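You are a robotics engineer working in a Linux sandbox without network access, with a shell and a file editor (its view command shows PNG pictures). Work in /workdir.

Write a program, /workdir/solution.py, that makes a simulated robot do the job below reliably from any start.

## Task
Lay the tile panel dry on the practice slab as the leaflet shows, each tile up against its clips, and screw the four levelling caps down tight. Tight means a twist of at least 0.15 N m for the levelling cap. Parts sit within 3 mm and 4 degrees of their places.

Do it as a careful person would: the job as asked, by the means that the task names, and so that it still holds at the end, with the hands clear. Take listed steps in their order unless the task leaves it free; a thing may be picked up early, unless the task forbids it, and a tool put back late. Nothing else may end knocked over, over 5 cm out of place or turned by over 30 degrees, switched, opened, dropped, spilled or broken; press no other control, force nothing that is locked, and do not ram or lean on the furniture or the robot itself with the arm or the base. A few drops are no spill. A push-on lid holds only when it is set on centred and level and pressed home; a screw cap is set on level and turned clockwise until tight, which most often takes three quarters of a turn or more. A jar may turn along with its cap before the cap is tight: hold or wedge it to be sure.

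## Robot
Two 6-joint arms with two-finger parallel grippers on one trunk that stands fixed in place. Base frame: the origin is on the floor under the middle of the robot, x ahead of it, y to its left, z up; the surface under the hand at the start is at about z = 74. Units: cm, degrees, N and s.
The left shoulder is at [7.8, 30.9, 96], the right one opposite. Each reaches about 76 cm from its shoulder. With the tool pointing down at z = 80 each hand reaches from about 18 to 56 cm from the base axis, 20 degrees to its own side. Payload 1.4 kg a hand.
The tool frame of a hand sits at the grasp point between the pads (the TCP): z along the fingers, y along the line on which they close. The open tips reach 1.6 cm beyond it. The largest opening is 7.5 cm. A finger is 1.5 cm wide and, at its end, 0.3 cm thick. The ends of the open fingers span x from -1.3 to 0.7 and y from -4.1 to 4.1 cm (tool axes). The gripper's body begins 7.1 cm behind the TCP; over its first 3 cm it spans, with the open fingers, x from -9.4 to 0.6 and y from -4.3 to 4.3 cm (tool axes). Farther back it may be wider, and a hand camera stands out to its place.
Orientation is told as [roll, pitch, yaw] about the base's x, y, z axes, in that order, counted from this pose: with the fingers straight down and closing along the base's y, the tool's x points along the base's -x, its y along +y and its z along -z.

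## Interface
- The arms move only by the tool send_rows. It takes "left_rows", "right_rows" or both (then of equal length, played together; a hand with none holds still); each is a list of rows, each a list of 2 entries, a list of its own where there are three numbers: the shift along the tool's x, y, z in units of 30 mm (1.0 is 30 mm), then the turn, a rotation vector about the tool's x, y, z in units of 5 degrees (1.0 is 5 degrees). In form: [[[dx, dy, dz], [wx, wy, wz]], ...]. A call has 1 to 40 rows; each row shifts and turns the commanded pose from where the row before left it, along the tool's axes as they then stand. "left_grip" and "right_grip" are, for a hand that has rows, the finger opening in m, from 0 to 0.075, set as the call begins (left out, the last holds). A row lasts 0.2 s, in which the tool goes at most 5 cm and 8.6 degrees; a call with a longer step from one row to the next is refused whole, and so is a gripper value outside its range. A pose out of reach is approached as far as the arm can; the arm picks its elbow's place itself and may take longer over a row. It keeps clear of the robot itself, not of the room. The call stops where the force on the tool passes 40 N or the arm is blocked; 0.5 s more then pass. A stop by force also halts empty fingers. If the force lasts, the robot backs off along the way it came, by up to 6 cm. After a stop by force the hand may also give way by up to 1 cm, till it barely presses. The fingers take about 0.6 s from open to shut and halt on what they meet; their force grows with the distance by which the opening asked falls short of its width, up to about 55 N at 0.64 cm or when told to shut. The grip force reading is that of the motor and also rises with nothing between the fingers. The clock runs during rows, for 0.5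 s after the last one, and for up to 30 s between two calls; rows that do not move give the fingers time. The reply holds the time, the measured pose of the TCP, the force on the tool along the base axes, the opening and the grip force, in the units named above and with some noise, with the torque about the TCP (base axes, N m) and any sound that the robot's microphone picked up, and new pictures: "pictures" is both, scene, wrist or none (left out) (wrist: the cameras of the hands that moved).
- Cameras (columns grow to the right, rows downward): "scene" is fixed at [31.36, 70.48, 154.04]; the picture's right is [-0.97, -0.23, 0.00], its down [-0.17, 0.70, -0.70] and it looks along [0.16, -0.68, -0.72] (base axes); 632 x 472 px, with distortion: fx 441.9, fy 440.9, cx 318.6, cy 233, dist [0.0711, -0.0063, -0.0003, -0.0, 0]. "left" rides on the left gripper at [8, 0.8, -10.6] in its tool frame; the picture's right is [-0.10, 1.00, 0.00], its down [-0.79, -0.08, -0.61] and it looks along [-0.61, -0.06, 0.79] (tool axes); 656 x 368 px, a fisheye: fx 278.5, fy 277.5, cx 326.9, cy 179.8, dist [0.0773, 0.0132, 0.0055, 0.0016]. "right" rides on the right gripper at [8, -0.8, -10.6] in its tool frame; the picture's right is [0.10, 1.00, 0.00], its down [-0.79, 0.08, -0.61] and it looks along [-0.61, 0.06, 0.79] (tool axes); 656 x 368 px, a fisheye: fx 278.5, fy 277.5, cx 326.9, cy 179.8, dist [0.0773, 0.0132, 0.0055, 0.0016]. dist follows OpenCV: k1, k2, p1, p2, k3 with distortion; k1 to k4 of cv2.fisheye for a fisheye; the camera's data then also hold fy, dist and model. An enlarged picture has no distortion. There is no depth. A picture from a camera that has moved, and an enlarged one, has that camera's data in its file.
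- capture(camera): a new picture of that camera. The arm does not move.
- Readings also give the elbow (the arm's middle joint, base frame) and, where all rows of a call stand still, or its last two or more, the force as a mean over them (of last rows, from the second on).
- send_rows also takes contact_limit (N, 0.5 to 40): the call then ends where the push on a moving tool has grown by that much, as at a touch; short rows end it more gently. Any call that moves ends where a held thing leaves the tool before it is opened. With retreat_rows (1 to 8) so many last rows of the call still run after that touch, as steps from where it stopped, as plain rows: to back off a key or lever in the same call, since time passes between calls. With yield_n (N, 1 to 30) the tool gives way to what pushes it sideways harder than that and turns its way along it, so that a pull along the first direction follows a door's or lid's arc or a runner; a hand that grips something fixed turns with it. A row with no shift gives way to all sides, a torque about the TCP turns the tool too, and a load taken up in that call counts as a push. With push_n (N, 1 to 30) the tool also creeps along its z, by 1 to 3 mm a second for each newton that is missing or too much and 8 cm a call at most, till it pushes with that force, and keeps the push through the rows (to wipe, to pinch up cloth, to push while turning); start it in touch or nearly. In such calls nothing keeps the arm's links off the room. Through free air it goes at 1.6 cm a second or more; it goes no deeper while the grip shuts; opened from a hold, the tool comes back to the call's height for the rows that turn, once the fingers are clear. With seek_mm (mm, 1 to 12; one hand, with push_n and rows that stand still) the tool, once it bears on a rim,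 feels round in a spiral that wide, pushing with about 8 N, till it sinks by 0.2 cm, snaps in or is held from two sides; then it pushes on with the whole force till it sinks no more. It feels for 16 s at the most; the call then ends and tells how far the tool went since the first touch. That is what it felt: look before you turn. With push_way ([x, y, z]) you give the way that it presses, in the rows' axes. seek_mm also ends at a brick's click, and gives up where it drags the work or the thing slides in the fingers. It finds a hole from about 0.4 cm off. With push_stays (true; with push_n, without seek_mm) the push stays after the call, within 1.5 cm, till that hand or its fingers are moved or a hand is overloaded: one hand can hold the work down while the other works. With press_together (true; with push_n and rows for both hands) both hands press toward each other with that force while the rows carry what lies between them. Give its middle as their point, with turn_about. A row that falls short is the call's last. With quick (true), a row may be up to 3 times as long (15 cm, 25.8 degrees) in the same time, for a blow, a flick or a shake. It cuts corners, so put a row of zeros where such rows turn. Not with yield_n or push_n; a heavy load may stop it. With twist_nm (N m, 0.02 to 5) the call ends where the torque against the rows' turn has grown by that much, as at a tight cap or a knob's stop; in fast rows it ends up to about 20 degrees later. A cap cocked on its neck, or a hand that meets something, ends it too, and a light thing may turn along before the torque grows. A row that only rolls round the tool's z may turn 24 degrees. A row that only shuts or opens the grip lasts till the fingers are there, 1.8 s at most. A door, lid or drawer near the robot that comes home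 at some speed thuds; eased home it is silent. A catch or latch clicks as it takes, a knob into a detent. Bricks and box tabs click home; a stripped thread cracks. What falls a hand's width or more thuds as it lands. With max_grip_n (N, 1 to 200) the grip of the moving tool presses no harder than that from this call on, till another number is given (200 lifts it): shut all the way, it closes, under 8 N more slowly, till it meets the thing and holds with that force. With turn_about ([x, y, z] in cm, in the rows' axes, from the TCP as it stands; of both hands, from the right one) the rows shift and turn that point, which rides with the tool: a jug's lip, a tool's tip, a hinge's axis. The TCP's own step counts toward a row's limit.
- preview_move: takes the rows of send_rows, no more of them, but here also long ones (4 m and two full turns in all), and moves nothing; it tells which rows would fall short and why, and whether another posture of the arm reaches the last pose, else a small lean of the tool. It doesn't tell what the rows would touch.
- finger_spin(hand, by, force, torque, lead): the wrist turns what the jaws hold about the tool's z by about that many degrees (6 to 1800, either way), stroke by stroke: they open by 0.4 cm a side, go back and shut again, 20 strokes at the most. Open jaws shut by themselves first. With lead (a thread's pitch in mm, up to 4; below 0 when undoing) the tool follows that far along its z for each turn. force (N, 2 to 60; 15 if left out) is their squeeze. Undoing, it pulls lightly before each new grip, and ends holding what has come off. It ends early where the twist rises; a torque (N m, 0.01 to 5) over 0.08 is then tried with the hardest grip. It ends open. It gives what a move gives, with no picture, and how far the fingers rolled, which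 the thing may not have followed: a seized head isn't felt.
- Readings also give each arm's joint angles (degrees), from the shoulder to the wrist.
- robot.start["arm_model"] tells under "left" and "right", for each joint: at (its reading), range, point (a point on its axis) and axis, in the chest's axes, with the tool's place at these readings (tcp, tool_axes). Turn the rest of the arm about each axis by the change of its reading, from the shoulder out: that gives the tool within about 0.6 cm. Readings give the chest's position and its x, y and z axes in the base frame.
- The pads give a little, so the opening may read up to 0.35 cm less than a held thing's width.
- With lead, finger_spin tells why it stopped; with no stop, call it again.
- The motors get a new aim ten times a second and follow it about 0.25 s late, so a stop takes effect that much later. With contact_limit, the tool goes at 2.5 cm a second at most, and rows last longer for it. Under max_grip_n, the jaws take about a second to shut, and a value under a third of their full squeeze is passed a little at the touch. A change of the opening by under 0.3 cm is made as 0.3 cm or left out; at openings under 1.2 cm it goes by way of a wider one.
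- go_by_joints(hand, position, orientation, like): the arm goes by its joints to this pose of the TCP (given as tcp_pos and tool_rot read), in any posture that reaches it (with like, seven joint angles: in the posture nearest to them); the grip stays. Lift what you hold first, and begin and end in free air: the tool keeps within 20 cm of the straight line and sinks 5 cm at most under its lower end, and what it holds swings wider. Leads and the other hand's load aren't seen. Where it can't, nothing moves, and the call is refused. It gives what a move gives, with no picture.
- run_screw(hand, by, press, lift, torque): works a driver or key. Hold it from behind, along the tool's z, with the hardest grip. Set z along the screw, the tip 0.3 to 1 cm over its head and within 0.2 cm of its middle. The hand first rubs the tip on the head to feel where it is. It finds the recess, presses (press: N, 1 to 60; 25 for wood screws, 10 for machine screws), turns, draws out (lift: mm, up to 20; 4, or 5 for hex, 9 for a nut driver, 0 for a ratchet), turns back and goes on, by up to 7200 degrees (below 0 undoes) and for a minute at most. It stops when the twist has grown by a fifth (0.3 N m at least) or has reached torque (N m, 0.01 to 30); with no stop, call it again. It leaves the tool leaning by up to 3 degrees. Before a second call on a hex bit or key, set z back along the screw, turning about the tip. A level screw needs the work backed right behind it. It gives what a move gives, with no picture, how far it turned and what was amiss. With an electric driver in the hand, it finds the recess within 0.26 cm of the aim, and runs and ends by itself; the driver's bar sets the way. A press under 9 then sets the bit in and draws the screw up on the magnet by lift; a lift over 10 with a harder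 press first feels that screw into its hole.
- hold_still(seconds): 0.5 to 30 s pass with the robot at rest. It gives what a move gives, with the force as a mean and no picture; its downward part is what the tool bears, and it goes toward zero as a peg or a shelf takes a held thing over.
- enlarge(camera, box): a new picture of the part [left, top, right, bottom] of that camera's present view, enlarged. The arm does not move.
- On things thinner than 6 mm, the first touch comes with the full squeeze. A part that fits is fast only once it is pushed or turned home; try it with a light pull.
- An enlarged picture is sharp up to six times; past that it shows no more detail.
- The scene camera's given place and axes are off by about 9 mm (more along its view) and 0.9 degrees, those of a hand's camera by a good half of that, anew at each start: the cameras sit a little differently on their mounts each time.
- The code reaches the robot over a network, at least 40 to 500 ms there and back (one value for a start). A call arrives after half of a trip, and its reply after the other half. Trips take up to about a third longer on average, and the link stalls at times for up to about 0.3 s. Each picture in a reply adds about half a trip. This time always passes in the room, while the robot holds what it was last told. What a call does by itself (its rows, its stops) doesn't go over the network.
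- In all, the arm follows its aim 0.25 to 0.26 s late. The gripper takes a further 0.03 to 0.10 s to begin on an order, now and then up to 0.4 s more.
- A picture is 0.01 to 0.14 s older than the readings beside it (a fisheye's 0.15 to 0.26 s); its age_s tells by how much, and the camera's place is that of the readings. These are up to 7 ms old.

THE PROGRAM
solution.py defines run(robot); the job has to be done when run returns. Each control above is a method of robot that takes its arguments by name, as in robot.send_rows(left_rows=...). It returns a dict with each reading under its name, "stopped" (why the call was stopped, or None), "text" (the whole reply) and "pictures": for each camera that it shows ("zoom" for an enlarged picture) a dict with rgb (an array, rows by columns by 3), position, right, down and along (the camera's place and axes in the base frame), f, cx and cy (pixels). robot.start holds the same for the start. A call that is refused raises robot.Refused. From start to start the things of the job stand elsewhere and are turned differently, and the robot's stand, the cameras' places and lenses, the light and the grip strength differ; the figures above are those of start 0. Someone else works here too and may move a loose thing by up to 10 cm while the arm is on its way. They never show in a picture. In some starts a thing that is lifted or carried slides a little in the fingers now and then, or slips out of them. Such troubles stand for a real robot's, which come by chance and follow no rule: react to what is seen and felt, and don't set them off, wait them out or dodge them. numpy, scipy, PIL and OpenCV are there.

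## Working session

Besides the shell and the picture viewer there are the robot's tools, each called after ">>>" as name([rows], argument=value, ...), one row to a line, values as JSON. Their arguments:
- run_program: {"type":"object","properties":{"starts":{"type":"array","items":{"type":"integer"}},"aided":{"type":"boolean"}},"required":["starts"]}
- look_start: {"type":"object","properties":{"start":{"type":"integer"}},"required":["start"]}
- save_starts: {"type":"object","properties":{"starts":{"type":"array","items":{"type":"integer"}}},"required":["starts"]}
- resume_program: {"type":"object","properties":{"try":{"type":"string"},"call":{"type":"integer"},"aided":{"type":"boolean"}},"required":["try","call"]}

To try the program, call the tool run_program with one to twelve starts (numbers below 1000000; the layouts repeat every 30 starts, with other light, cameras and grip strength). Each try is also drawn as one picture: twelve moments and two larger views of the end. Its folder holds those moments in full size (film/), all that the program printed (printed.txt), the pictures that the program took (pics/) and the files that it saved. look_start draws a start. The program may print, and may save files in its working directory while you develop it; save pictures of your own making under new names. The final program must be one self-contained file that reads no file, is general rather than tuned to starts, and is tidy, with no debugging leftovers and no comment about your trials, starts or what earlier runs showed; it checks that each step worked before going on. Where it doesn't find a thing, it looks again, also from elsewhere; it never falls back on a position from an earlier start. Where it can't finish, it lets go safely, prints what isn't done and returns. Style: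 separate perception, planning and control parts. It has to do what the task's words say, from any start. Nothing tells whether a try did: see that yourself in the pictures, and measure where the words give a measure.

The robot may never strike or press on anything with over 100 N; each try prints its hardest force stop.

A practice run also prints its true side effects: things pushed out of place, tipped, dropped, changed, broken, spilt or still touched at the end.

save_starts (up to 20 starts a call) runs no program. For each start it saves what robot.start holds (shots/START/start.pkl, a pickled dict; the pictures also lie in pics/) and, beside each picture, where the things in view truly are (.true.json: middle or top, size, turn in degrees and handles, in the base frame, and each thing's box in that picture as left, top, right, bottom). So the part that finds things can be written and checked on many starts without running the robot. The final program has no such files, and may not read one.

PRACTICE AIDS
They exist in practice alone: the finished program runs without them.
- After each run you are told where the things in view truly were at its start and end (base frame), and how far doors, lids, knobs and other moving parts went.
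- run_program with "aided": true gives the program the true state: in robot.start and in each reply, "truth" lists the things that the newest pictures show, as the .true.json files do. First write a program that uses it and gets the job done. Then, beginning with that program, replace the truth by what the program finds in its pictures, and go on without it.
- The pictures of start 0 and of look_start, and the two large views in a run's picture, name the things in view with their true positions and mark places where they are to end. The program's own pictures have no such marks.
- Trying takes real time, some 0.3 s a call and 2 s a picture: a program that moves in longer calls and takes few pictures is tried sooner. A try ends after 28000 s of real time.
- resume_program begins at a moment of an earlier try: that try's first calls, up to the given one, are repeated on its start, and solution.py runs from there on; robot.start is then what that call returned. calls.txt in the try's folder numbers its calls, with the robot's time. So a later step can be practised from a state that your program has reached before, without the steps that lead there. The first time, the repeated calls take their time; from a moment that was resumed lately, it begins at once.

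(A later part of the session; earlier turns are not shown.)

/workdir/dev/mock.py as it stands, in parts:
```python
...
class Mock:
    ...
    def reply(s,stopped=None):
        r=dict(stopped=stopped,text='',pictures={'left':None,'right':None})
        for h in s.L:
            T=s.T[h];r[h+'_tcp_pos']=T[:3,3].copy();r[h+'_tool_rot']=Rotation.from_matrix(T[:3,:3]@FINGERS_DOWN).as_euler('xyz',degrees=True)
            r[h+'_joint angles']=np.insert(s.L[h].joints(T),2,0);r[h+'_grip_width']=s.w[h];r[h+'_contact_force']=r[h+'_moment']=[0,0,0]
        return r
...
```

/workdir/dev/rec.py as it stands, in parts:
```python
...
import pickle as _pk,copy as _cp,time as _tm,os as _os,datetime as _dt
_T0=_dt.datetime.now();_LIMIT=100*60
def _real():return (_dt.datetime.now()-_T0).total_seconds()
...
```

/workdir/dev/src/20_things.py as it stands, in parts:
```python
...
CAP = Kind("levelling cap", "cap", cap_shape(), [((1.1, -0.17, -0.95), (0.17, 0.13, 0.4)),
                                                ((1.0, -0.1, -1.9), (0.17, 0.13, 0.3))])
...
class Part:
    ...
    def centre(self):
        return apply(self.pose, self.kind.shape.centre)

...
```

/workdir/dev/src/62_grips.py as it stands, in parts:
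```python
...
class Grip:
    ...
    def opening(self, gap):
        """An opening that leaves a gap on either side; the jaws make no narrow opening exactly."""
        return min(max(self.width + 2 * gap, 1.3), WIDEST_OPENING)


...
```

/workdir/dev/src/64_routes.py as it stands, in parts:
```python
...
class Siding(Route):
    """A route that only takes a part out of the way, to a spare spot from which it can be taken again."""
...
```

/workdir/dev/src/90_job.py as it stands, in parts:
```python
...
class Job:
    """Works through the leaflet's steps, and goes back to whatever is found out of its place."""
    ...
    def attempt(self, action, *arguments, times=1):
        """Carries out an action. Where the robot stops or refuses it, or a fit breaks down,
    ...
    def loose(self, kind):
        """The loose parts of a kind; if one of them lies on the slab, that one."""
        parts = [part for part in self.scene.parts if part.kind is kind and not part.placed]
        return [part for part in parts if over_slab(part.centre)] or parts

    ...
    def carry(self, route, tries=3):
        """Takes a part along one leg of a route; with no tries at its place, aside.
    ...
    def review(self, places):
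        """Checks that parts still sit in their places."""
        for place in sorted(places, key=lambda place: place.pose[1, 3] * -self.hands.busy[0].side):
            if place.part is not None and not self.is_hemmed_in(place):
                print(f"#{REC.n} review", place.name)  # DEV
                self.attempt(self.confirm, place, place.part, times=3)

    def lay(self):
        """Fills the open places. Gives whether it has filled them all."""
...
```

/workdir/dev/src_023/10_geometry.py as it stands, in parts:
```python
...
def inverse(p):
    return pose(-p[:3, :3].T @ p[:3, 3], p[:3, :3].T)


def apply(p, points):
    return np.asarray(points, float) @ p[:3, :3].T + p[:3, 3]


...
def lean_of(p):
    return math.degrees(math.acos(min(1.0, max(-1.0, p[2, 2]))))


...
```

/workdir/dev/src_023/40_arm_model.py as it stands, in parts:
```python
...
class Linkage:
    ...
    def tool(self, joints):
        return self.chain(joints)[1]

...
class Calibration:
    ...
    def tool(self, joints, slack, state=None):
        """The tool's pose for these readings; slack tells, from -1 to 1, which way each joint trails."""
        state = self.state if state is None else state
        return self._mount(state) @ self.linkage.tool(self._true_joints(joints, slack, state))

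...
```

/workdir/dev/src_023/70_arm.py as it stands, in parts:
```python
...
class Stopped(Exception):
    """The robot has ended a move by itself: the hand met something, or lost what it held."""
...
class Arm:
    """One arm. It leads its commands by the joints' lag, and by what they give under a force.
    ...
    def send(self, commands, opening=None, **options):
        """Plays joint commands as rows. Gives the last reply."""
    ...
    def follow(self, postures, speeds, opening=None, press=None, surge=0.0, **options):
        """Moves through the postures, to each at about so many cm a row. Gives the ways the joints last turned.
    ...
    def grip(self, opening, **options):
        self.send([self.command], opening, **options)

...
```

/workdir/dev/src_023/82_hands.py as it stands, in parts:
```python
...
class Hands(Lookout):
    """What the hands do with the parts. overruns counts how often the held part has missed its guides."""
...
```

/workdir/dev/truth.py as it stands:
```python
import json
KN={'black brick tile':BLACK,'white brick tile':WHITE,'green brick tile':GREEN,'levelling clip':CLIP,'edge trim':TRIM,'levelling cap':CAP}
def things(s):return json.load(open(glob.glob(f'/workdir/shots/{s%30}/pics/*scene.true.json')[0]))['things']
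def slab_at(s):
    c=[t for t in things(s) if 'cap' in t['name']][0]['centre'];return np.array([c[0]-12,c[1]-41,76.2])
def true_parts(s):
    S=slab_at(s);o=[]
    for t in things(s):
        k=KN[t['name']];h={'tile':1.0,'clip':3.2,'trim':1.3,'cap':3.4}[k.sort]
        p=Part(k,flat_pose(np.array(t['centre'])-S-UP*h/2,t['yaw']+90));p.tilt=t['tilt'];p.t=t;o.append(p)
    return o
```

```bash
cd /workdir/dev; nproc; for s in 1 2 3 4 7 11; do (timeout 560 python3 mock.py $s 1.5 2>&1 | tail -8 | cut -c1-420) & done; wait; grep -h "put aside" /tmp/mock{1,2,3,4,7,11}.txt | cut -c1-150 | head -30; grep -B6 -A3 "STOPPED" ../runs/022_start186/log.txt ../runs/021_start167/log.txt | grep -i "left\|slip" | cut -c1-260
```

```text
2
11 calls 769 robot s 1585 cpu 147 {'force': 3, 'unanch': 11, 'refused2': 1, 'miss': 1, 'slip': 1, 'misseat': 3, 'badpush': 6} BAD ['the green tile in the near row at y = -10', 'the cap at x = 3, y = 5', 'the cap at x = 3, y = -5', 'the cap at x = -3, y = 5', 'the cap at x = -3, y = -5'] caps [np.float64(48.0), np.float64(48.0), np.float64(48.0), np.float64(48.0)] ['row at y = -10 is not in place; the cap at x = 3, y 
4 calls 986 robot s 2547 cpu 174 {'refused': 3, 'force': 2, 'nudge': 5, 'noslab': 1, 'unanch': 12, 'refused2': 6, 'miss': 16, 'slip': 2, 'misseat': 21, 'badpush': 2} BAD [] caps [np.float64(-0.17), np.float64(-0.26), np.float64(-0.28), np.float64(-0.18)] ['The panel is laid and its caps are tight.', '']
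2 calls 1239 robot s 3178 cpu 185 {'refused': 5, 'force': 6, 'nudge': 5, 'noslab': 1, 'unanch': 8, 'refused2': 9, 'miss': 20, 'slip': 3, 'misseat': 23, 'badpush': 1, 'drag': 1} BAD [] caps [np.float64(-0.19), np.float64(-0.23), np.float64(-0.2), np.float64(0.0)] ['The panel is laid and its caps are tight.', '']
3 calls 1337 robot s 3255 cpu 194 {'refused': 3, 'force': 6, 'nudge': 10, 'unanch': 20, 'refused2': 7, 'miss': 15, 'slip': 4, 'misseat': 25, 'drag': 1} BAD [] caps [np.float64(-0.32), np.float64(-0.18), np.float64(0.0), np.float64(-0.31)] ['The panel is laid and its caps are tight.', '']
1 calls 1902 robot s 4939 cpu 199 {'refused': 5, 'force': 7, 'nudge': 9, 'noslab': 3, 'unanch': 17, 'refused2': 20, 'miss': 21, 'slip': 1, 'misseat': 36, 'badpush': 6, 'drag': 8} BAD ['the white tile in the near row at y = 0'] caps [np.float64(-0.21), np.float64(-0.2), np.float64(-0.19), np.float64(-7.17)] ['The panel is laid and its caps are tight.', '']
7 calls 1355 robot s 3265 cpu 200 {'refused': 4, 'force': 5, 'nudge': 13, 'unanch': 21, 'refused2': 7, 'miss': 10, 'slip': 1, 'misseat': 19} BAD ['the green tile in the far row at y = 10'] caps [np.float64(-0.18), np.float64(-0.18), np.float64(-0.18), np.float64(-0.18)] ['Not done: the green tile in the far row at y = 10 is not in place.', '']
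../runs/022_start186/log.txt-#347 the white tile in the far row at y = 0: left [-0.  40.1  0.7] yaw2 t38 r-0 cost 4.5 lean 0
../runs/022_start186/log.txt:#352 STOPPED in serve: stopped in row 1 (left hand): the held thing left the tool; the commanded pose is now the measured one
../runs/022_start186/log.txt:#459 STOPPED in serve: stopped in row 8 (right hand): the held thing left the tool; the commanded pose is now the measured one
../runs/022_start186/log.txt-   #1005 h 0.04 twist 0.21 met after 2.7 stopped in row 11 (left hand): the torque grew by the amount
../runs/021_start167/log.txt-#334 the white tile in the far row at y = 0: left [-11.7  31.2   0.7] yaw0 t38 r-0 cost 2.7 lean 0
../runs/021_start167/log.txt:#338 STOPPED in serve: stopped in row 6 (left hand): the held thing left the tool; the commanded pose is now the measured one
```

```bash
cd /workdir/dev; grep -n "no pick\|STOPPED\|NOT SEATED\|put aside\|looking for" /tmp/mock11.txt | cut -c1-170 | tail -22; echo; tail -30 /tmp/mock11.txt | cut -c1-200; echo; grep -n "no pick\|STOPPED\|NOT SEATED\|put aside\|looking for\|loosen" /tmp/mock7.txt | cut -c1-170 | tail -12;  grep -A3 "^#334" ../runs/021_start167/log.txt | cut -c1-200; grep -B4 -A3 "^#459 STOP" ../runs/022_start186/log.txt | cut -c1-200
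```

```text
403:#619 no pick for the green tile in the near row at y = -10 [ -2.56 -10.79   0.5 ] 0.0 0.9
404:#619 looking for green tile [ -2.56 -10.79   0.5 ]
415:#632 no pick for the green tile in the near row at y = -10 [ -2.56 -10.79   0.5 ] 0.0 0.9
416:#632 looking for green tile [ -2.56 -10.79   0.5 ]
427:#644 no pick for the green tile in the near row at y = -10 [ -2.56 -10.79   0.5 ] 0.0 0.9
428:#644 looking for green tile [ -2.56 -10.79   0.5 ]
440:#659 no pick for the green tile in the near row at y = -10 [ -2.56 -10.79   0.5 ] 0.0 0.9
441:#659 looking for green tile [ -2.56 -10.79   0.5 ]
452:#672 no pick for the green tile in the near row at y = -10 [ -2.56 -10.79   0.5 ] 0.0 0.9
453:#672 looking for green tile [ -2.56 -10.79   0.5 ]
464:#684 no pick for the green tile in the near row at y = -10 [ -2.56 -10.79   0.5 ] 0.0 0.9
465:#684 looking for green tile [ -2.56 -10.79   0.5 ]
476:#697 no pick for the green tile in the near row at y = -10 [ -2.56 -10.79   0.5 ] 0.0 0.9
477:#697 looking for green tile [ -2.56 -10.79   0.5 ]
488:#710 no pick for the green tile in the near row at y = -10 [ -2.56 -10.79   0.5 ] 0.0 0.9
489:#710 looking for green tile [ -2.56 -10.79   0.5 ]
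500:#722 no pick for the green tile in the near row at y = -10 [ -2.56 -10.79   0.5 ] 0.0 0.9
501:#722 looking for green tile [ -2.56 -10.79   0.5 ]
513:#737 no pick for the green tile in the near row at y = -10 [ -2.56 -10.79   0.5 ] 0.0 0.9
514:#737 looking for green tile [ -2.56 -10.79   0.5 ]
526:#752 no pick for the green tile in the near row at y = -10 [ -2.56 -10.79   0.5 ] 0.0 0.9
527:#752 looking for green tile [ -2.56 -10.79   0.5 ]

   #735 inspect -80 not anchored
   #737 inspect 0 [0.9] [0. 0. 0. 0. 0. 0.] sd [0.03 0.03 0.03 0.2  0.2  0.2 ] True True
#737 no pick for the green tile in the near row at y = -10 [ -2.56 -10.79   0.5 ] 0.0 0.9
#737 looking for green tile [ -2.56 -10.79   0.5 ]
   #739 search [([-2.6, -10.8, 0.5], 0.9)]
#739 review the edge trim at y = -16
   #741 inspect -80 [0.9] [0. 0. 0. 0. 0. 0.] sd [0.03 0.03 0.03 0.2  0.2  0.2 ] True True
   #743 inspect 0 [0.9 0.9] [0. 0. 0. 0. 0. 0.] sd [0.03 0.03 0.03 0.2  0.2  0.2 ] True True
#743 review the white tile in the middle row at y = -10
   #745 inspect -80 not anchored
   #747 inspect 0 [0.9] [0. 0. 0. 0. 0. 0.] sd [0.03 0.03 0.03 0.2  0.2  0.2 ] True True
#747 review the green tile in the far row at y = -10
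   #749 inspect -80 [0.9] [0. 0. 0. 0. 0. 0.] sd [0.03 0.03 0.03 0.2  0.2  0.2 ] True True
#749 review the white tile in the near row at y = 0
   #752 inspect -80 [0.9] [0. 0. 0. 0. 0. 0.] sd [0.03 0.03 0.03 0.2  0.2  0.2 ] True True
#752 no pick for the green tile in the near row at y = -10 [ -2.56 -10.79   0.5 ] 0.0 0.9
#752 looking for green tile [ -2.56 -10.79   0.5 ]
   #754 search [([-2.6, -10.8, 0.5], 0.9)]
#754 review the edge trim at y = -16
   #756 inspect -80 [0.9] [0. 0. 0. 0. 0. 0.] sd [0.03 0.03 0.03 0.2  0.2  0.2 ] True True
   #758 inspect 0 [0.9 0.9] [0. 0. 0. 0. 0. 0.] sd [0.03 0.03 0.03 0.2  0.2  0.2 ] True True
#758 review the white tile in the middle row at y = -10
   #760 inspect -80 [0.9] [0. 0. 0. 0. 0. 0.] sd [0.03 0.03 0.03 0.2  0.2  0.2 ] True True
#760 review the green tile in the far row at y = -10
   #762 inspect -80 not anchored
   #764 inspect 0 [0.9] [0. 0. 0. 0. 0. 0.] sd [0.03 0.03 0.03 0.2  0.2  0.2 ] True True
#764 review the white tile in the near row at y = 0
   #766 inspect -80 not anchored
   #768 inspect 0 [0.9] [0. 0. 0. 0. 0. 0.] sd [0.03 0.03 0.03 0.2  0.2  0.2 ] True True
Not done: the green tile in the near row at y = -10 is not in place; the cap at x = 3, y = 5 is not in place; the cap at x = 3, y = -5 is not in place; the cap at x = -3, y = 5 is not in place; the ca

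720:#1186 no pick for the green tile in the far row at y = 10 [ 5.86 10.86  0.7 ] 0.0 0.9
733:#1204 NOT SEATED the green tile in the far row at y = 10 False
747:#1220 no pick for the green tile in the far row at y = 10 [ 5.86 10.86  0.7 ] 0.0 0.9
758:#1236 NOT SEATED the green tile in the far row at y = 10 False
766:#1244 STOPPED in confirm: the force passed 40 N
770:#1253 no pick for the green tile in the far row at y = 10 [ 5.86 10.86  0.7 ] 0.0 0.9
783:#1271 NOT SEATED the green tile in the far row at y = 10 False
797:#1287 no pick for the green tile in the far row at y = 10 [ 5.86 10.86  0.7 ] 0.0 0.9
804:#1297 STOPPED in confirm: the force passed 40 N
808:#1306 NOT SEATED the green tile in the far row at y = 10 False
819:#1318 no pick for the green tile in the far row at y = 10 [ 5.86 10.86  0.7 ] 0.0 0.9
834:#1338 NOT SEATED the green tile in the far row at y = 10 False
#334 the white tile in the far row at y = 0: left [-11.7  31.2   0.7] yaw0 t38 r-0 cost 2.7 lean 0
   at 0 [-0.03  0.    0.08  0.26  0.21  0.04]
   width 4.9 5.0
#338 STOPPED in serve: stopped in row 6 (left hand): the held thing left the tool; the commanded pose is now the measured one
#452 the green tile in the far row at y = -10: right [-16.   20.    0.7] yaw87 t46 r-0 cost 2.5 lean 0
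   at 0 [-0.02  0.03  0.17  0.14  0.25  0.12]
   width 4.9 5.0
   #457 grip True SLID [ 0.01 -0.   -0.01  0.21  0.01 -0.1 ] False
#459 STOPPED in serve: stopped in row 8 (right hand): the held thing left the tool; the commanded pose is now the measured one
#462 looking for green tile [-7.57 15.38  4.6 ]
   #466 search [([-10.6, 39.8, -0.7], np.float64(0.9)), ([-10.7, -24.2, -0.1], np.float64(0.81)), ([2.4, 32.0, -0.5], np.float64(0.84)), ([-11.5, 18.5, 0.4], np.float64(0.82))]
   #468 search [([-10.6, 39.8, -0.7], np.float64(0.9)), ([-10.7, -24.2, -0.1], np.float64(0.81)), ([2.4, 32.0, -0.5], np.float64(0.84)), ([-11.6, 18.5, 0.4], np.float64(0.79))]
```

```bash
cd /workdir/dev; cat > exp/e11.py <<'E'
# practice only: lets parts fall on the way, to exercise the recovery
import random as _rn
MOST_TRIES=11
_G=_rn.Random();_ST=dict(cap=False,drops=0,truth=None)
_CHANCE={'tile':.28,'clip':.14,'trim':.2,'cap':.2}
_take0=Arm._take
def _take1(self,reply):
    t=reply.get('truth')
    if t and reply.get('pictures'):_ST['truth']=t['things'] if isinstance(t,dict) else t
    return _take0(self,reply)
Arm._take=_take1
def _truth(arm,word):
    B=arm.calibration.base
    return '; '.join(f"{apply(B,np.array(t['centre'])).round(1)} yaw {t.get('yaw')} tilt {t.get('tilt')}" for t in _ST['truth'] or [] if word in t['name'])
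_move0=Hands._move
def _move1(self,arm,posture,opening=None):
    if self.held is not None and np.abs(posture-arm.posture).max()>8 and not getattr(self.held,'fell',0)>1 and _G.random()<_CHANCE[self.held.kind.sort]:
        travel=arm.travel;share=_G.uniform(.45,1.05)
        def short(way,speeds,opening=None):
            n=min(len(way),max(2,round(share*len(way))));arm.follow(way[:n],speeds[:n],opening)
        arm.travel=short
        try:_move0(self,arm,posture,opening)
        finally:del arm.travel
        part=self.held;part.fell=getattr(part,'fell',0)+1;_ST['drops']+=1
        print(f'#{REC.n} DROP {_ST["drops"]}',part.kind.name,apply(arm.tool@inverse(self.grip.tool),part.kind.shape.centre))
        arm.grip(self.grip.opening(.5)+.4);arm.send([arm.command]*2);arm.grip(0.0)
        raise Stopped('dropped on purpose')
    _move0(self,arm,posture,opening)
Hands._move=_move1
_search0=Hands.search_round
def _search1(self,point,kind):
    r=_search0(self,point,kind)
    print('   TRUE',_truth(self.busy[0],kind.name.split()[0] if kind.sort=='tile' else kind.sort))
    print('   HAVE','; '.join(f'{p.centre.round(1)} lean {lean_of(p.pose):.0f} c {p.credit:.2f}' for p in self.scene.parts if p.kind is kind and not p.placed));return r
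Hands.search_round=_search1
_serve0=Job.serve
def serve(self,place):
    if place in self.steps[4] and not _ST['cap'] and self.hands.held is None:
        _ST['cap']=True
        if _G.random()<.4:
            cap=min(self.loose(CAP),key=lambda p:p.centre[1]);route=Siding(self.hands.arms,cap,self.caps[0],self.scene,self.steps[3][:1]+self.steps[2]+self.steps[3])
            print(f'#{REC.n} CAP INTO THE WAY');self.carry(route,0);return
    _serve0(self,place)
Job.serve=serve
def run(robot):
    _G.seed(str(robot.start['left_tcp_pos'])+str(robot.start['right_tcp_pos'])+_SALT)
    job=Job(robot)
    if all(job.attempt(job.get_ready,arm,times=3) for arm in job.hands.arms):
        print('SURVEY','; '.join(f'{p.kind.name[:5]}{p.centre.round(1)} l{lean_of(p.pose):.0f} c{p.credit:.2f}' for p in job.scene.parts))
        if job.lay():
            job.review([p for p in job.places if p.kind is not CAP]);job.lay()
    if job.hands.held is not None:job.attempt(job.hands.let_go)
    for arm in list(job.hands.busy):job.attempt(job.hands.park,arm)
    print('drops',_ST['drops'],'open',[p.name[4:] for p in job.places if p.part is None][:2],'faulty',[p.name for p in job.places if p.faulty])
_SALT='a'
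E
sed -i 's/_LIMIT=100\*60/_LIMIT=72*60/' rec.py; ./mk.sh exp/e11.py; grep -n "base" src/40_arm_model.py src/50_search.py | head -20; python3 -c "
import json,glob;print(json.load(open(glob.glob('/workdir/shots/1/pics/*scene.true.json')[0]))['things'][0])"; grep -n "def apply" -A4 src/10_geometry.py
```

```text
3024 ../solution.py
src/40_arm_model.py:14:    """An arm's joints as its motors tell them, in the robot's base frame.
src/40_arm_model.py:77:        self.base = pose((0, 0, -SLAB_Z_IN_BASE))
src/40_arm_model.py:93:        return shifted(self.base @ moved(shoulder, state[self.MOUNT]) @ inverse(shoulder), state[self.TOOL_REST])
src/40_arm_model.py:114:        return apply(self.base, self.linkage.shoulder)
src/50_search.py:42:    """Where a bright, even oblong of the slab's size shows; the look is in the base's axes."""
src/50_search.py:96:        base, seen_at = calibration.base, inverse(look.eye) @ fit.pose
src/50_search.py:97:        calibration.base = inverse(flat_pose((*fit.pose[:2, 3], 0.0), yaw_of(fit.pose))) @ base
src/50_search.py:101:            calibration.base = base
{'name': 'black brick tile', 'centre': [38.8, -28.6, 75.7], 'size': [10.0, 5.0, 1.0], 'yaw': -4.0, 'tilt': 0, 'foot_top_z': [75.2, 76.2], 'box': [376, 309, 423, 357]}
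60:def apply(p, points):
61-    return np.asarray(points, float) @ p[:3, :3].T + p[:3, 3]
62-
63-
64-def shifted(poses, shift):
```

>>> run_program(starts=[215,221,0,2,8,12,14,16,19,23,24,28], aided=true)

```text
start 215: the program ran to its end; ended at 1563 s after 795 calls; force stops 0; side effects: none; picture: runs/024_start215/film.png
truly, at the start (base frame, cm): black brick tile middle [38.2, -34.5, 75.7], turned 3.0 degrees; white brick tile middle [40.8, 30.7, 75.7], turned 0.0 degrees; white brick tile middle [53.6, 38.6, 75.7], turned 2.0 degrees; white brick tile middle [38.9, -42.4, 75.7], turned 3.0 degrees; green brick tile middle [40.9, 38.7, 75.7], turned 0.0 degrees; green brick tile middle [40.7, 22.7, 75.7], turned 2.0 degrees; white brick tile middle [52.2, 20.8, 75.7], turned 177.0 degrees; green brick tile middle [53.5, 30.6, 75.7], turned 0.0 degrees; green brick tile middle [37.5, -26.5, 75.7], turned 7.0 degrees; levelling clip middle [47.9, -23.6, 76.8], turned -36.0 degrees; levelling clip middle [48.1, -30.6, 76.8], turned 5.0 degrees; levelling clip middle [50.2, -35.6, 76.8], turned 58.0 degrees; levelling clip middle [52.2, -44.4, 76.8], turned -165.0 degrees; edge trim middle [55.3, -32.9, 75.9], turned 5.0 degrees; edge trim middle [60.8, -32.4, 75.9], turned 5.0 degrees; levelling cap middle [63.6, 39.5, 76.9], turned -90.0 degrees
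truly, at the end (base frame, cm): black brick tile middle [50.0, -1.0, 76.7], turned 90.0 degrees; white brick tile middle [55.3, -1.1, 76.7], turned -90.0 degrees; white brick tile middle [50.0, 9.3, 76.7], turned -90.0 degrees; white brick tile middle [50.0, -11.4, 76.7], turned -90.0 degrees; green brick tile middle [44.7, 9.4, 76.7], turned -90.0 degrees; green brick tile middle [55.3, 9.4, 76.7], turned -90.0 degrees; white brick tile middle [44.6, -1.0, 76.7], turned 90.0 degrees; green brick tile middle [44.7, -11.4, 76.7], turned -90.0 degrees; green brick tile middle [55.4, -11.4, 76.7], turned 89.0 degrees; levelling clip middle [47.3, 4.2, 77.5], turned -92.0 degrees; edge trim middle [50.1, 15.0, 76.5], turned 90.0 degrees; edge trim middle [50.1, -16.9, 76.5], turned -90.0 degrees; levelling cap middle [47.4, -6.2, 80.0], turned -141.0 degrees; levelling cap middle [47.3, 4.2, 80.0], turned -141.0 degrees; levelling cap middle [52.6, 4.2, 80.0], turned -139.0 degrees; levelling cap middle [52.7, -6.2, 80.0], turned -140.0 degrees
drops 2 open [] faulty []
END #795 t 1563 real 1632 cpu 126

start 221: the program ran to its end; ended at 1329 s after 758 calls; force stops 1, the hardest at 40 N; side effects: none; picture: runs/024_start221/film.png
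truly, at the start (base frame, cm): black brick tile middle [32.3, -27.7, 75.7], turned -6.0 degrees; white brick tile middle [34.3, 36.0, 75.7], turned 0.0 degrees; white brick tile middle [47.0, 44.0, 75.7], turned 2.0 degrees; white brick tile middle [30.0, -38.8, 75.7], turned -104.0 degrees; green brick tile middle [34.3, 44.0, 75.7], turned 0.0 degrees; green brick tile middle [26.4, 24.6, 75.3], turned -92.0 degrees; white brick tile middle [47.0, 28.0, 75.7], turned -2.0 degrees; green brick tile middle [47.0, 36.0, 75.7], turned 0.0 degrees; green brick tile middle [32.9, -19.8, 75.7], turned -2.0 degrees; levelling clip middle [43.1, -19.8, 76.8], turned -4.0 degrees; levelling clip middle [41.4, -24.7, 76.8], turned -93.0 degrees; levelling clip middle [42.3, -31.4, 76.8], turned -4.0 degrees; levelling clip middle [40.0, -39.7, 76.8], turned -149.0 degrees; edge trim middle [49.5, -29.0, 75.9], turned -4.0 degrees; edge trim middle [54.9, -29.4, 75.9], turned -4.0 degrees; levelling cap middle [57.0, 45.0, 76.9], turned -90.0 degrees
truly, at the end (base frame, cm): black brick tile middle [45.0, 4.0, 76.7], turned 90.0 degrees; white brick tile middle [45.0, 14.3, 76.7], turned -90.0 degrees; white brick tile middle [50.5, 4.0, 76.7], turned -90.0 degrees; white brick tile middle [30.0, -38.8, 75.7], turned -104.0 degrees; green brick tile middle [50.3, 14.3, 76.7], turned 90.0 degrees; green brick tile middle [28.9, 25.3, 75.7], turned -94.0 degrees; white brick tile middle [45.1, -6.3, 76.7], turned -89.0 degrees; green brick tile middle [39.8, 14.3, 76.7], turned -90.0 degrees; green brick tile middle [50.3, -6.3, 76.7], turned 90.0 degrees; levelling clip middle [42.4, 9.1, 77.5], turned 90.0 degrees; levelling clip middle [47.6, -1.2, 77.5], turned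 -90.0 degrees; levelling clip middle [42.3, -1.2, 77.5], turned 90.0 degrees; levelling clip middle [47.6, 9.1, 77.5], turned -90.0 degrees; edge trim middle [45.0, 20.0, 76.5], turned -90.0 degrees; edge trim middle [45.0, -11.9, 76.5], turned -90.0 degrees; levelling cap middle [57.0, 45.0, 76.9], turned -90.0 degrees
drops 6 open ['white tile in the near row at y = 0', 'green tile in the near row at y = -10'] faulty []
END #758 t 1329 real 1501 cpu 195

start 0: the program ran to its end; ended at 3104 s after 1769 calls; force stops 0; side effects: none; picture: runs/024_start0/film.png
truly, at the start (base frame, cm): black brick tile middle [42.3, -33.3, 75.7], turned -1.0 degrees; white brick tile middle [44.3, 30.4, 75.7], turned -1.0 degrees; white brick tile middle [57.1, 38.3, 75.7], turned 1.0 degrees; white brick tile middle [39.3, -42.2, 75.7], turned -36.0 degrees; green brick tile middle [44.4, 38.4, 75.7], turned -1.0 degrees; green brick tile middle [38.7, 19.8, 75.7], turned -86.0 degrees; white brick tile middle [56.9, 22.3, 75.7], turned -3.0 degrees; green brick tile middle [57.0, 30.3, 75.7], turned -1.0 degrees; green brick tile middle [42.1, -25.3, 75.7], turned 3.0 degrees; levelling clip middle [52.3, -24.4, 76.8], turned 1.0 degrees; levelling clip middle [52.4, -30.2, 76.8], turned 1.0 degrees; levelling clip middle [52.5, -35.9, 76.8], turned 1.0 degrees; levelling clip middle [50.8, -44.4, 76.8], turned 74.0 degrees; edge trim middle [61.7, -43.9, 75.9], turned -173.0 degrees; edge trim middle [65.0, -32.8, 75.9], turned 1.0 degrees; levelling cap middle [67.1, 39.1, 76.9], turned -91.0 degrees
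truly, at the end (base frame, cm): black brick tile middle [54.9, -1.0, 76.7], turned 90.0 degrees; white brick tile middle [50.5, 12.6, 77.7], turned -50.0 degrees; white brick tile middle [54.8, 9.3, 76.7], turned -89.0 degrees; white brick tile middle [54.9, -11.3, 76.7], turned -91.0 degrees; green brick tile middle [49.7, -11.3, 76.7], turned -89.0 degrees; green brick tile middle [60.3, 9.4, 76.7], turned -91.0 degrees; white brick tile middle [60.4, -0.9, 76.7], turned -89.0 degrees; green brick tile middle [49.7, 9.3, 76.7], turned -91.0 degrees; green brick tile middle [60.4, -11.4, 76.7], turned -90.0 degrees; levelling clip middle [52.3, -6.1, 77.5], turned 90.0 degrees; levelling clip middle [57.6, -6.2, 77.5], turned 90.0 degrees; levelling clip middle [57.6, 4.2, 77.5], turned 90.0 degrees; levelling clip middle [52.3, 4.1, 77.5], turned -90.0 degrees; edge trim middle [55.1, 15.0, 76.5], turned 90.0 degrees; edge trim middle [55.1, -16.9, 76.5], turned -90.0 degrees; levelling cap middle [57.6, 4.2, 80.0], turned -137.0 degrees
drops 10 open ['cap at x = -3, y = 5', 'cap at x = -3, y = -5'] faulty []
END #1769 t 3104 real 3033 cpu 361

start 2: the program ran to its end; ended at 1150 s after 665 calls; force stops 0; side effects: none; picture: runs/024_start2/film.png
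truly, at the start (base frame, cm): black brick tile middle [42.2, -37.2, 75.7], turned -2.0 degrees; white brick tile middle [44.3, 26.0, 75.7], turned 0.0 degrees; white brick tile middle [57.0, 34.0, 75.7], turned 2.0 degrees; white brick tile middle [37.6, -47.6, 75.7], turned 131.0 degrees; green brick tile middle [44.3, 34.0, 75.7], turned 0.0 degrees; green brick tile middle [44.3, 18.0, 75.7], turned 2.0 degrees; white brick tile middle [57.0, 18.0, 75.7], turned -2.0 degrees; green brick tile middle [57.0, 26.0, 75.7], turned 0.0 degrees; green brick tile middle [42.2, -29.2, 75.7], turned 2.0 degrees; levelling clip middle [52.3, -27.3, 76.8], turned 84.0 degrees; levelling clip middle [52.4, -34.3, 76.8], turned 0.0 degrees; levelling clip middle [52.4, -40.1, 76.8], turned 0.0 degrees; levelling clip middle [49.5, -46.1, 76.8], turned -180.0 degrees; edge trim middle [58.2, -34.7, 75.9], turned -166.0 degrees; edge trim middle [64.9, -37.2, 75.9], turned 0.0 degrees; levelling cap middle [67.0, 35.0, 76.9], turned -90.0 degrees
truly, at the end (base frame, cm): black brick tile middle [55.0, -6.0, 76.7], turned 90.0 degrees; white brick tile middle [60.3, -6.0, 76.7], turned -90.0 degrees; white brick tile middle [55.0, 4.4, 76.7], turned -90.0 degrees; white brick tile middle [55.0, -16.3, 76.7], turned -90.0 degrees; green brick tile middle [60.5, 4.3, 76.7], turned -90.0 degrees; green brick tile middle [44.3, 18.0, 75.7], turned 2.0 degrees; white brick tile middle [57.0, 18.0, 75.7], turned -2.0 degrees; green brick tile middle [57.0, 26.0, 75.7], turned 0.0 degrees; green brick tile middle [56.2, -14.1, 78.3], turned -51.0 degrees; levelling clip middle [57.6, -0.8, 77.5], turned 90.0 degrees; levelling clip middle [52.3, -0.9, 77.5], turned 90.0 degrees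; levelling clip middle [57.7, -11.1, 77.5], turned 91.0 degrees; levelling clip middle [52.3, -11.2, 77.5], turned -90.0 degrees; edge trim middle [55.1, 9.9, 76.5], turned -90.0 degrees; edge trim middle [55.1, -22.0, 76.5], turned 90.0 degrees; levelling cap middle [67.0, 35.0, 76.9], turned -90.0 degrees
drops 2 open ['green tile in the far row at y = -10', 'green tile in the near row at y = 10'] faulty []
END #665 t 1150 real 1226 cpu 115

start 8: the program ran to its end; ended at 1143 s after 680 calls; force stops 0; side effects: none; picture: runs/024_start8/film.png
truly, at the start (base frame, cm): black brick tile middle [37.6, -42.4, 75.7], turned -4.0 degrees; white brick tile middle [39.3, 21.0, 75.7], turned 0.0 degrees; white brick tile middle [52.0, 29.0, 75.7], turned 2.0 degrees; white brick tile middle [37.3, -50.4, 75.7], turned -4.0 degrees; green brick tile middle [39.3, 29.0, 75.7], turned 0.0 degrees; green brick tile middle [32.7, 12.0, 75.7], turned 88.0 degrees; white brick tile middle [52.0, 13.0, 75.7], turned -2.0 degrees; green brick tile middle [52.0, 21.0, 75.7], turned 0.0 degrees; green brick tile middle [37.9, -34.5, 75.7], turned 0.0 degrees; levelling clip middle [48.7, -33.0, 76.8], turned -56.0 degrees; levelling clip middle [47.9, -39.9, 76.8], turned -2.0 degrees; levelling clip middle [49.8, -45.7, 76.8], turned 52.0 degrees; levelling clip middle [48.1, -53.7, 76.8], turned -141.0 degrees; edge trim middle [54.8, -43.0, 75.9], turned -2.0 degrees; edge trim middle [61.0, -45.1, 75.9], turned -170.0 degrees; levelling cap middle [62.0, 30.0, 76.9], turned -90.0 degrees
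truly, at the end (base frame, cm): black brick tile middle [50.0, -11.1, 76.7], turned 90.0 degrees; white brick tile middle [55.3, -11.1, 76.7], turned -90.0 degrees; white brick tile middle [52.0, 29.0, 75.7], turned 2.0 degrees; white brick tile middle [50.1, -0.7, 76.7], turned 90.0 degrees; green brick tile middle [39.3, 29.0, 75.7], turned 0.0 degrees; green brick tile middle [41.5, -18.2, 76.7], turned 90.0 degrees; white brick tile middle [50.0, -21.4, 76.7], turned 90.0 degrees; green brick tile middle [52.0, 21.0, 75.7], turned 0.0 degrees; green brick tile middle [37.9, -34.5, 75.7], turned 0.0 degrees; levelling clip middle [47.3, -16.2, 77.5], turned 90.0 degrees; levelling clip middle [47.3, -5.9, 77.5], turned 90.0 degrees; levelling clip middle [52.7, -16.2, 77.5], turned -89.0 degrees; levelling clip middle [52.7, -5.9, 77.5], turned -90.0 degrees; edge trim middle [50.0, 5.0, 76.7], turned 84.0 degrees; edge trim middle [50.1, -26.9, 76.5], turned -90.0 degrees; levelling cap middle [62.0, 30.0, 76.9], turned -90.0 degrees
drops 4 open ['edge trim at y = 16', 'green tile in the far row at y = 10'] faulty []
END #680 t 1143 real 1233 cpu 135

start 12: the program ran to its end; ended at 1626 s after 841 calls; force stops 0; side effects: none; picture: runs/024_start12/film.png
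truly, at the start (base frame, cm): black brick tile middle [40.4, -23.5, 75.7], turned -174.0 degrees; white brick tile middle [44.3, 41.0, 75.7], turned 0.0 degrees; white brick tile middle [57.0, 49.0, 75.7], turned 2.0 degrees; white brick tile middle [43.1, -30.9, 75.7], turned -5.0 degrees; green brick tile middle [44.3, 49.0, 75.7], turned 0.0 degrees; green brick tile middle [44.3, 33.0, 75.7], turned 2.0 degrees; white brick tile middle [57.0, 33.0, 75.7], turned -2.0 degrees; green brick tile middle [57.0, 41.0, 75.7], turned 0.0 degrees; green brick tile middle [44.0, -14.9, 75.7], turned -1.0 degrees; levelling clip middle [54.2, -14.8, 76.8], turned -3.0 degrees; levelling clip middle [53.9, -20.5, 76.8], turned -3.0 degrees; levelling clip middle [53.6, -26.3, 76.8], turned -3.0 degrees; levelling clip middle [53.3, -32.1, 76.8], turned -3.0 degrees; edge trim middle [60.7, -23.8, 75.9], turned -3.0 degrees; edge trim middle [64.5, -22.5, 75.9], turned 177.0 degrees; levelling cap middle [67.0, 50.0, 76.9], turned -90.0 degrees
truly, at the end (base frame, cm): black brick tile middle [55.0, 9.0, 76.7], turned -91.0 degrees; white brick tile middle [55.0, 19.4, 76.7], turned 90.0 degrees; white brick tile middle [60.3, 9.0, 76.7], turned -90.0 degrees; white brick tile middle [54.8, -1.4, 76.7], turned 89.0 degrees; green brick tile middle [49.8, 19.4, 76.7], turned -90.0 degrees; green brick tile middle [49.7, -1.3, 76.7], turned -89.0 degrees; white brick tile middle [49.7, 9.0, 76.7], turned -91.0 degrees; green brick tile middle [60.4, 19.3, 76.7], turned 90.0 degrees; green brick tile middle [60.6, -1.4, 76.7], turned 89.0 degrees; levelling clip middle [57.7, 14.2, 77.5], turned -90.0 degrees; levelling clip middle [57.6, 3.9, 77.5], turned 90.0 degrees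; levelling clip middle [52.4, 14.2, 77.5], turned 90.0 degrees; edge trim middle [55.1, 24.9, 76.5], turned 90.0 degrees; edge trim middle [55.1, -7.0, 76.5], turned 90.0 degrees; levelling cap middle [57.6, 3.9, 80.0], turned -167.0 degrees; levelling cap middle [57.7, 14.2, 80.0], turned -153.0 degrees
drops 3 open [] faulty []
END #841 t 1626 real 1692 cpu 143

start 14: the program ran to its end; ended at 1173 s after 719 calls; force stops 0; side effects: none; picture: runs/024_start14/film.png
truly, at the start (base frame, cm): black brick tile middle [29.9, -43.8, 75.7], turned 3.0 degrees; white brick tile middle [36.1, 20.6, 75.7], turned -1.0 degrees; white brick tile middle [48.9, 28.5, 75.7], turned 1.0 degrees; white brick tile middle [34.1, -54.5, 75.7], turned -164.0 degrees; green brick tile middle [36.2, 28.6, 75.7], turned -1.0 degrees; green brick tile middle [36.1, 12.6, 75.7], turned 1.0 degrees; white brick tile middle [48.8, 12.5, 75.7], turned -3.0 degrees; green brick tile middle [48.8, 20.5, 75.7], turned -1.0 degrees; green brick tile middle [29.9, -33.8, 75.7], turned 167.0 degrees; levelling clip middle [39.9, -33.3, 76.8], turned 149.0 degrees; levelling clip middle [40.9, -39.3, 76.8], turned 25.0 degrees; levelling clip middle [38.3, -46.6, 76.8], turned 80.0 degrees; levelling clip middle [45.0, -56.2, 76.3], turned -90.0 degrees; edge trim middle [50.1, -43.5, 75.9], turned 0.0 degrees; edge trim middle [57.2, -51.5, 75.9], turned 6.0 degrees; levelling cap middle [58.9, 29.4, 76.9], turned -91.0 degrees
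truly, at the end (base frame, cm): black brick tile middle [45.0, -11.0, 76.7], turned 90.0 degrees; white brick tile middle [45.1, -0.6, 76.7], turned -90.0 degrees; white brick tile middle [39.7, -10.9, 76.7], turned -90.0 degrees; white brick tile middle [45.0, -21.3, 76.7], turned -90.0 degrees; green brick tile middle [39.8, -0.6, 76.7], turned -90.0 degrees; green brick tile middle [50.4, -0.6, 76.7], turned 90.0 degrees; white brick tile middle [50.3, -11.1, 76.7], turned 90.0 degrees; green brick tile middle [39.7, -21.3, 76.7], turned -90.0 degrees; green brick tile middle [50.4, -21.3, 76.7], turned -90.0 degrees; edge trim middle [45.1, 5.0, 76.5], turned 90.0 degrees; edge trim middle [45.1, -26.9, 76.5], turned 90.0 degrees; levelling cap middle [47.7, -16.2, 80.1], turned -170.0 degrees; levelling cap middle [42.4, -5.8, 80.0], turned -142.0 degrees; levelling cap middle [42.4, -16.2, 80.0], turned 23.0 degrees; levelling cap middle [47.7, -5.8, 80.0], turned -142.0 degrees; clip board middle [42.6, -43.5, 74.6], turned -90.0 degrees
drops 3 open [] faulty []
END #719 t 1173 real 1299 cpu 104

start 16: the program ran to its end; ended at 1507 s after 912 calls; force stops 0; side effects: none; picture: runs/024_start16/film.png
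truly, at the start (base frame, cm): black brick tile middle [34.3, -33.0, 75.7], turned -2.0 degrees; white brick tile middle [34.3, 31.0, 75.7], turned 0.0 degrees; white brick tile middle [47.0, 39.0, 75.7], turned 2.0 degrees; white brick tile middle [36.0, -44.7, 75.7], turned -60.0 degrees; green brick tile middle [34.3, 39.0, 75.7], turned 0.0 degrees; green brick tile middle [29.8, 22.6, 75.7], turned -161.0 degrees; white brick tile middle [47.0, 23.0, 75.7], turned -2.0 degrees; green brick tile middle [47.0, 31.0, 75.7], turned 0.0 degrees; green brick tile middle [34.3, -25.0, 75.7], turned 2.0 degrees; levelling clip middle [44.5, -24.3, 76.8], turned 0.0 degrees; levelling clip middle [44.5, -30.1, 76.8], turned 0.0 degrees; levelling clip middle [44.5, -35.9, 76.8], turned 0.0 degrees; levelling clip middle [44.5, -41.7, 76.8], turned 0.0 degrees; edge trim middle [51.5, -33.0, 75.9], turned 0.0 degrees; edge trim middle [58.1, -40.6, 75.9], turned -170.0 degrees; levelling cap middle [57.0, 40.0, 76.9], turned -90.0 degrees
truly, at the end (base frame, cm): black brick tile middle [45.0, -1.0, 76.7], turned 90.0 degrees; white brick tile middle [50.3, -1.0, 76.7], turned -90.0 degrees; white brick tile middle [39.6, -1.0, 76.7], turned -90.0 degrees; white brick tile middle [45.0, -11.4, 76.7], turned 90.0 degrees; green brick tile middle [39.7, -11.3, 76.7], turned -89.0 degrees; green brick tile middle [39.7, 9.4, 76.7], turned 89.0 degrees; white brick tile middle [45.0, 9.4, 76.7], turned -90.0 degrees; green brick tile middle [50.2, 9.4, 76.7], turned -90.0 degrees; green brick tile middle [50.2, -11.4, 76.7], turned 90.0 degrees; levelling clip middle [42.3, -6.2, 77.5], turned 89.0 degrees; levelling clip middle [42.3, 4.2, 77.5], turned 89.0 degrees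; levelling clip middle [47.6, -6.2, 77.5], turned 90.0 degrees; edge trim middle [45.1, 15.0, 76.5], turned -90.0 degrees; edge trim middle [45.1, -16.9, 76.5], turned 90.0 degrees; levelling cap middle [42.3, -6.2, 80.0], turned -141.0 degrees; levelling cap middle [42.3, 4.2, 80.0], turned -141.0 degrees
drops 4 open [] faulty []
END #912 t 1507 real 1653 cpu 115

start 19: the program ran to its end; ended at 1528 s after 836 calls; force stops 0; side effects: none; picture: runs/024_start19/film.png
truly, at the start (base frame, cm): black brick tile middle [32.9, -38.2, 75.7], turned 174.0 degrees; white brick tile middle [39.3, 26.0, 75.7], turned 0.0 degrees; white brick tile middle [52.0, 34.0, 75.7], turned 2.0 degrees; white brick tile middle [31.8, -46.2, 75.7], turned 178.0 degrees; green brick tile middle [39.3, 34.0, 75.7], turned 0.0 degrees; green brick tile middle [39.3, 18.0, 75.7], turned 2.0 degrees; white brick tile middle [52.0, 18.0, 75.7], turned -2.0 degrees; green brick tile middle [52.0, 26.0, 75.7], turned 0.0 degrees; green brick tile middle [37.7, -29.2, 75.7], turned 2.0 degrees; levelling clip middle [47.9, -28.6, 76.8], turned 0.0 degrees; levelling clip middle [41.6, -34.8, 76.8], turned 6.0 degrees; levelling clip middle [50.3, -36.5, 76.8], turned -75.0 degrees; levelling clip middle [44.6, -49.7, 76.5], turned 25.0 degrees; edge trim middle [54.9, -37.3, 75.9], turned 0.0 degrees; edge trim middle [60.4, -37.3, 75.9], turned 0.0 degrees; levelling cap middle [62.0, 35.0, 76.9], turned -90.0 degrees
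truly, at the end (base frame, cm): black brick tile middle [50.0, -6.0, 76.7], turned -90.0 degrees; white brick tile middle [50.0, 4.4, 76.7], turned -90.0 degrees; white brick tile middle [55.5, -6.0, 76.7], turned 90.0 degrees; white brick tile middle [49.9, -16.4, 76.7], turned -91.0 degrees; green brick tile middle [53.7, 3.0, 77.7], turned -36.0 degrees; green brick tile middle [44.8, -16.5, 76.7], turned 90.0 degrees; white brick tile middle [44.7, -5.9, 76.7], turned -90.0 degrees; green brick tile middle [55.3, 4.3, 76.7], turned -90.0 degrees; green brick tile middle [55.3, -16.3, 76.7], turned 90.0 degrees; levelling clip middle [52.7, -11.2, 77.5], turned 90.0 degrees; levelling clip middle [52.7, -0.9, 77.5], turned 90.0 degrees; levelling clip middle [47.4, -0.8, 77.5], turned 90.0 degrees; levelling clip middle [47.4, -11.2, 77.5], turned 90.0 degrees; edge trim middle [50.1, 9.9, 76.5], turned 90.0 degrees; edge trim middle [49.9, -22.0, 76.5], turned -90.0 degrees; levelling cap middle [62.1, 35.2, 76.9], turned -91.0 degrees
drops 2 open ['green tile in the near row at y = 10', 'cap at x = 3, y = 5'] faulty []
END #836 t 1528 real 1577 cpu 151

start 23: the program ran to its end; ended at 4815 s after 2480 calls; force stops 0; side effects: none; picture: runs/024_start23/film.png
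truly, at the start (base frame, cm): black brick tile middle [42.7, -28.7, 75.7], turned 1.0 degrees; white brick tile middle [44.3, 36.0, 75.7], turned 0.0 degrees; white brick tile middle [57.0, 44.0, 75.7], turned 2.0 degrees; white brick tile middle [43.1, -36.7, 75.7], turned 1.0 degrees; green brick tile middle [42.2, 43.3, 75.7], turned 175.0 degrees; green brick tile middle [44.3, 28.0, 75.7], turned 2.0 degrees; white brick tile middle [57.0, 28.0, 75.7], turned -2.0 degrees; green brick tile middle [57.0, 36.0, 75.7], turned 0.0 degrees; green brick tile middle [42.4, -20.7, 75.7], turned 5.0 degrees; levelling clip middle [52.5, -19.5, 76.8], turned 3.0 degrees; levelling clip middle [52.8, -25.3, 76.8], turned 3.0 degrees; levelling clip middle [51.3, -33.8, 76.8], turned 96.0 degrees; levelling clip middle [52.1, -39.4, 76.8], turned -90.0 degrees; edge trim middle [58.8, -34.8, 75.9], turned -176.0 degrees; edge trim middle [63.2, -24.4, 75.9], turned 173.0 degrees; levelling cap middle [67.0, 45.0, 76.9], turned -90.0 degrees
truly, at the end (base frame, cm): black brick tile middle [55.0, 4.0, 76.7], turned 90.0 degrees; white brick tile middle [55.0, 14.4, 76.7], turned -89.0 degrees; white brick tile middle [49.7, 4.0, 76.7], turned -91.0 degrees; white brick tile middle [55.1, -6.3, 76.7], turned 90.0 degrees; green brick tile middle [60.3, 14.3, 76.7], turned -90.0 degrees; green brick tile middle [49.6, 14.4, 76.7], turned -90.0 degrees; white brick tile middle [60.5, 4.0, 76.7], turned -89.0 degrees; green brick tile middle [49.8, -6.3, 76.7], turned -90.0 degrees; green brick tile middle [60.4, -6.3, 76.7], turned 90.0 degrees; levelling clip middle [52.4, 9.2, 77.5], turned 90.0 degrees; levelling clip middle [52.4, -1.2, 77.5], turned 90.0 degrees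; levelling clip middle [57.7, 9.2, 77.5], turned -92.0 degrees; edge trim middle [55.1, 20.0, 76.5], turned -90.0 degrees; edge trim middle [55.1, -12.0, 76.5], turned 90.0 degrees; levelling cap middle [67.0, 45.0, 76.9], turned -90.0 degrees; levelling cap middle [57.7, 9.2, 80.0], turned -127.0 degrees
TIME LIMIT
END #2480 t 4815 real 4320 cpu 337

start 24: the program ran to its end; ended at 2372 s after 1217 calls; force stops 0; side effects: none; picture: runs/024_start24/film.png
truly, at the start (base frame, cm): black brick tile middle [32.4, -28.8, 75.7], turned 0.0 degrees; white brick tile middle [34.3, 36.0, 75.7], turned 0.0 degrees; white brick tile middle [47.0, 44.0, 75.7], turned 2.0 degrees; white brick tile middle [26.7, -37.2, 75.7], turned -7.0 degrees; green brick tile middle [34.3, 44.0, 75.7], turned 0.0 degrees; green brick tile middle [34.3, 28.0, 75.7], turned 2.0 degrees; white brick tile middle [47.0, 28.0, 75.7], turned -2.0 degrees; green brick tile middle [47.0, 36.0, 75.7], turned 0.0 degrees; green brick tile middle [32.1, -20.8, 75.7], turned 4.0 degrees; levelling clip middle [45.0, -20.4, 76.8], turned 88.0 degrees; levelling clip middle [42.5, -25.5, 76.8], turned 2.0 degrees; levelling clip middle [45.3, -31.2, 76.8], turned -69.0 degrees; levelling clip middle [42.9, -37.1, 76.8], turned 2.0 degrees; edge trim middle [49.6, -28.2, 75.9], turned 2.0 degrees; edge trim middle [54.0, -34.9, 75.9], turned 10.0 degrees; levelling cap middle [57.0, 45.0, 76.9], turned -90.0 degrees
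truly, at the end (base frame, cm): black brick tile middle [45.1, 4.0, 76.7], turned 90.0 degrees; white brick tile middle [45.0, -6.3, 76.7], turned -90.0 degrees; white brick tile middle [45.0, 14.4, 76.7], turned -89.0 degrees; white brick tile middle [39.7, 4.0, 76.7], turned 90.0 degrees; green brick tile middle [39.7, 14.4, 76.7], turned -90.0 degrees; green brick tile middle [39.8, -6.3, 76.7], turned -90.0 degrees; white brick tile middle [50.4, 4.0, 76.7], turned -90.0 degrees; green brick tile middle [50.4, 14.4, 76.7], turned -89.0 degrees; green brick tile middle [50.6, -6.4, 76.7], turned 88.0 degrees; levelling clip middle [47.7, 9.2, 77.5], turned 90.0 degrees; levelling clip middle [42.4, 9.2, 77.5], turned 89.0 degrees; levelling clip middle [42.4, -1.1, 77.5], turned 90.0 degrees; edge trim middle [45.1, -12.0, 76.5], turned 90.0 degrees; edge trim middle [45.1, 19.9, 76.5], turned 90.0 degrees; levelling cap middle [47.7, 9.2, 80.0], turned 132.0 degrees; levelling cap middle [45.3, 11.5, 78.9], turned -166.0 degrees
drops 8 open ['cap at x = -3, y = -5'] faulty []
END #1217 t 2372 real 2208 cpu 158

start 28: the program ran to its end; ended at 382 s after 183 calls; force stops 0; side effects: none; picture: runs/024_start28/film.png
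truly, at the start (base frame, cm): black brick tile middle [37.7, -27.7, 75.7], turned 1.0 degrees; white brick tile middle [39.3, 36.0, 75.7], turned 0.0 degrees; white brick tile middle [52.0, 44.0, 75.7], turned 2.0 degrees; white brick tile middle [35.5, -37.9, 75.7], turned -114.0 degrees; green brick tile middle [39.3, 44.0, 75.7], turned 0.0 degrees; green brick tile middle [39.3, 28.0, 75.7], turned 2.0 degrees; white brick tile middle [52.0, 28.0, 75.7], turned -2.0 degrees; green brick tile middle [52.0, 36.0, 75.7], turned 0.0 degrees; green brick tile middle [37.5, -21.1, 75.7], turned -179.0 degrees; levelling clip middle [47.5, -18.5, 76.8], turned 3.0 degrees; levelling clip middle [47.8, -24.3, 76.8], turned 3.0 degrees; levelling clip middle [48.0, -30.1, 76.8], turned 3.0 degrees; levelling clip middle [49.1, -39.7, 76.5], turned -146.0 degrees; edge trim middle [54.9, -26.9, 75.9], turned 3.0 degrees; edge trim middle [61.9, -34.7, 75.9], turned 2.0 degrees; levelling cap middle [62.0, 45.0, 76.9], turned -90.0 degrees
truly, at the end (base frame, cm): black brick tile middle [37.7, -27.6, 75.7], turned 1.0 degrees; white brick tile middle [39.3, 36.0, 75.7], turned 0.0 degrees; white brick tile middle [52.0, 44.0, 75.7], turned 2.0 degrees; white brick tile middle [35.5, -37.9, 75.7], turned -114.0 degrees; green brick tile middle [39.3, 44.0, 75.7], turned 0.0 degrees; green brick tile middle [39.3, 28.0, 75.7], turned 2.0 degrees; white brick tile middle [52.0, 28.0, 75.7], turned -2.0 degrees; green brick tile middle [52.0, 36.0, 75.7], turned 0.0 degrees; green brick tile middle [37.5, -21.0, 75.7], turned -179.0 degrees; levelling clip middle [47.2, -19.3, 76.8], turned -2.0 degrees; levelling clip middle [47.8, -24.3, 76.8], turned 3.0 degrees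; levelling clip middle [48.0, -30.1, 76.8], turned 3.0 degrees; levelling clip middle [49.1, -39.7, 76.4], turned -147.0 degrees; edge trim middle [50.1, 19.9, 76.5], turned 90.0 degrees; edge trim middle [51.4, -14.2, 74.5], turned -70.0 degrees; levelling cap middle [62.0, 45.0, 76.9], turned -90.0 degrees
drops 1 open ['edge trim at y = -16', 'clip at x = 3, y = 5'] faulty []
END #183 t 382 real 496 cpu 109
```

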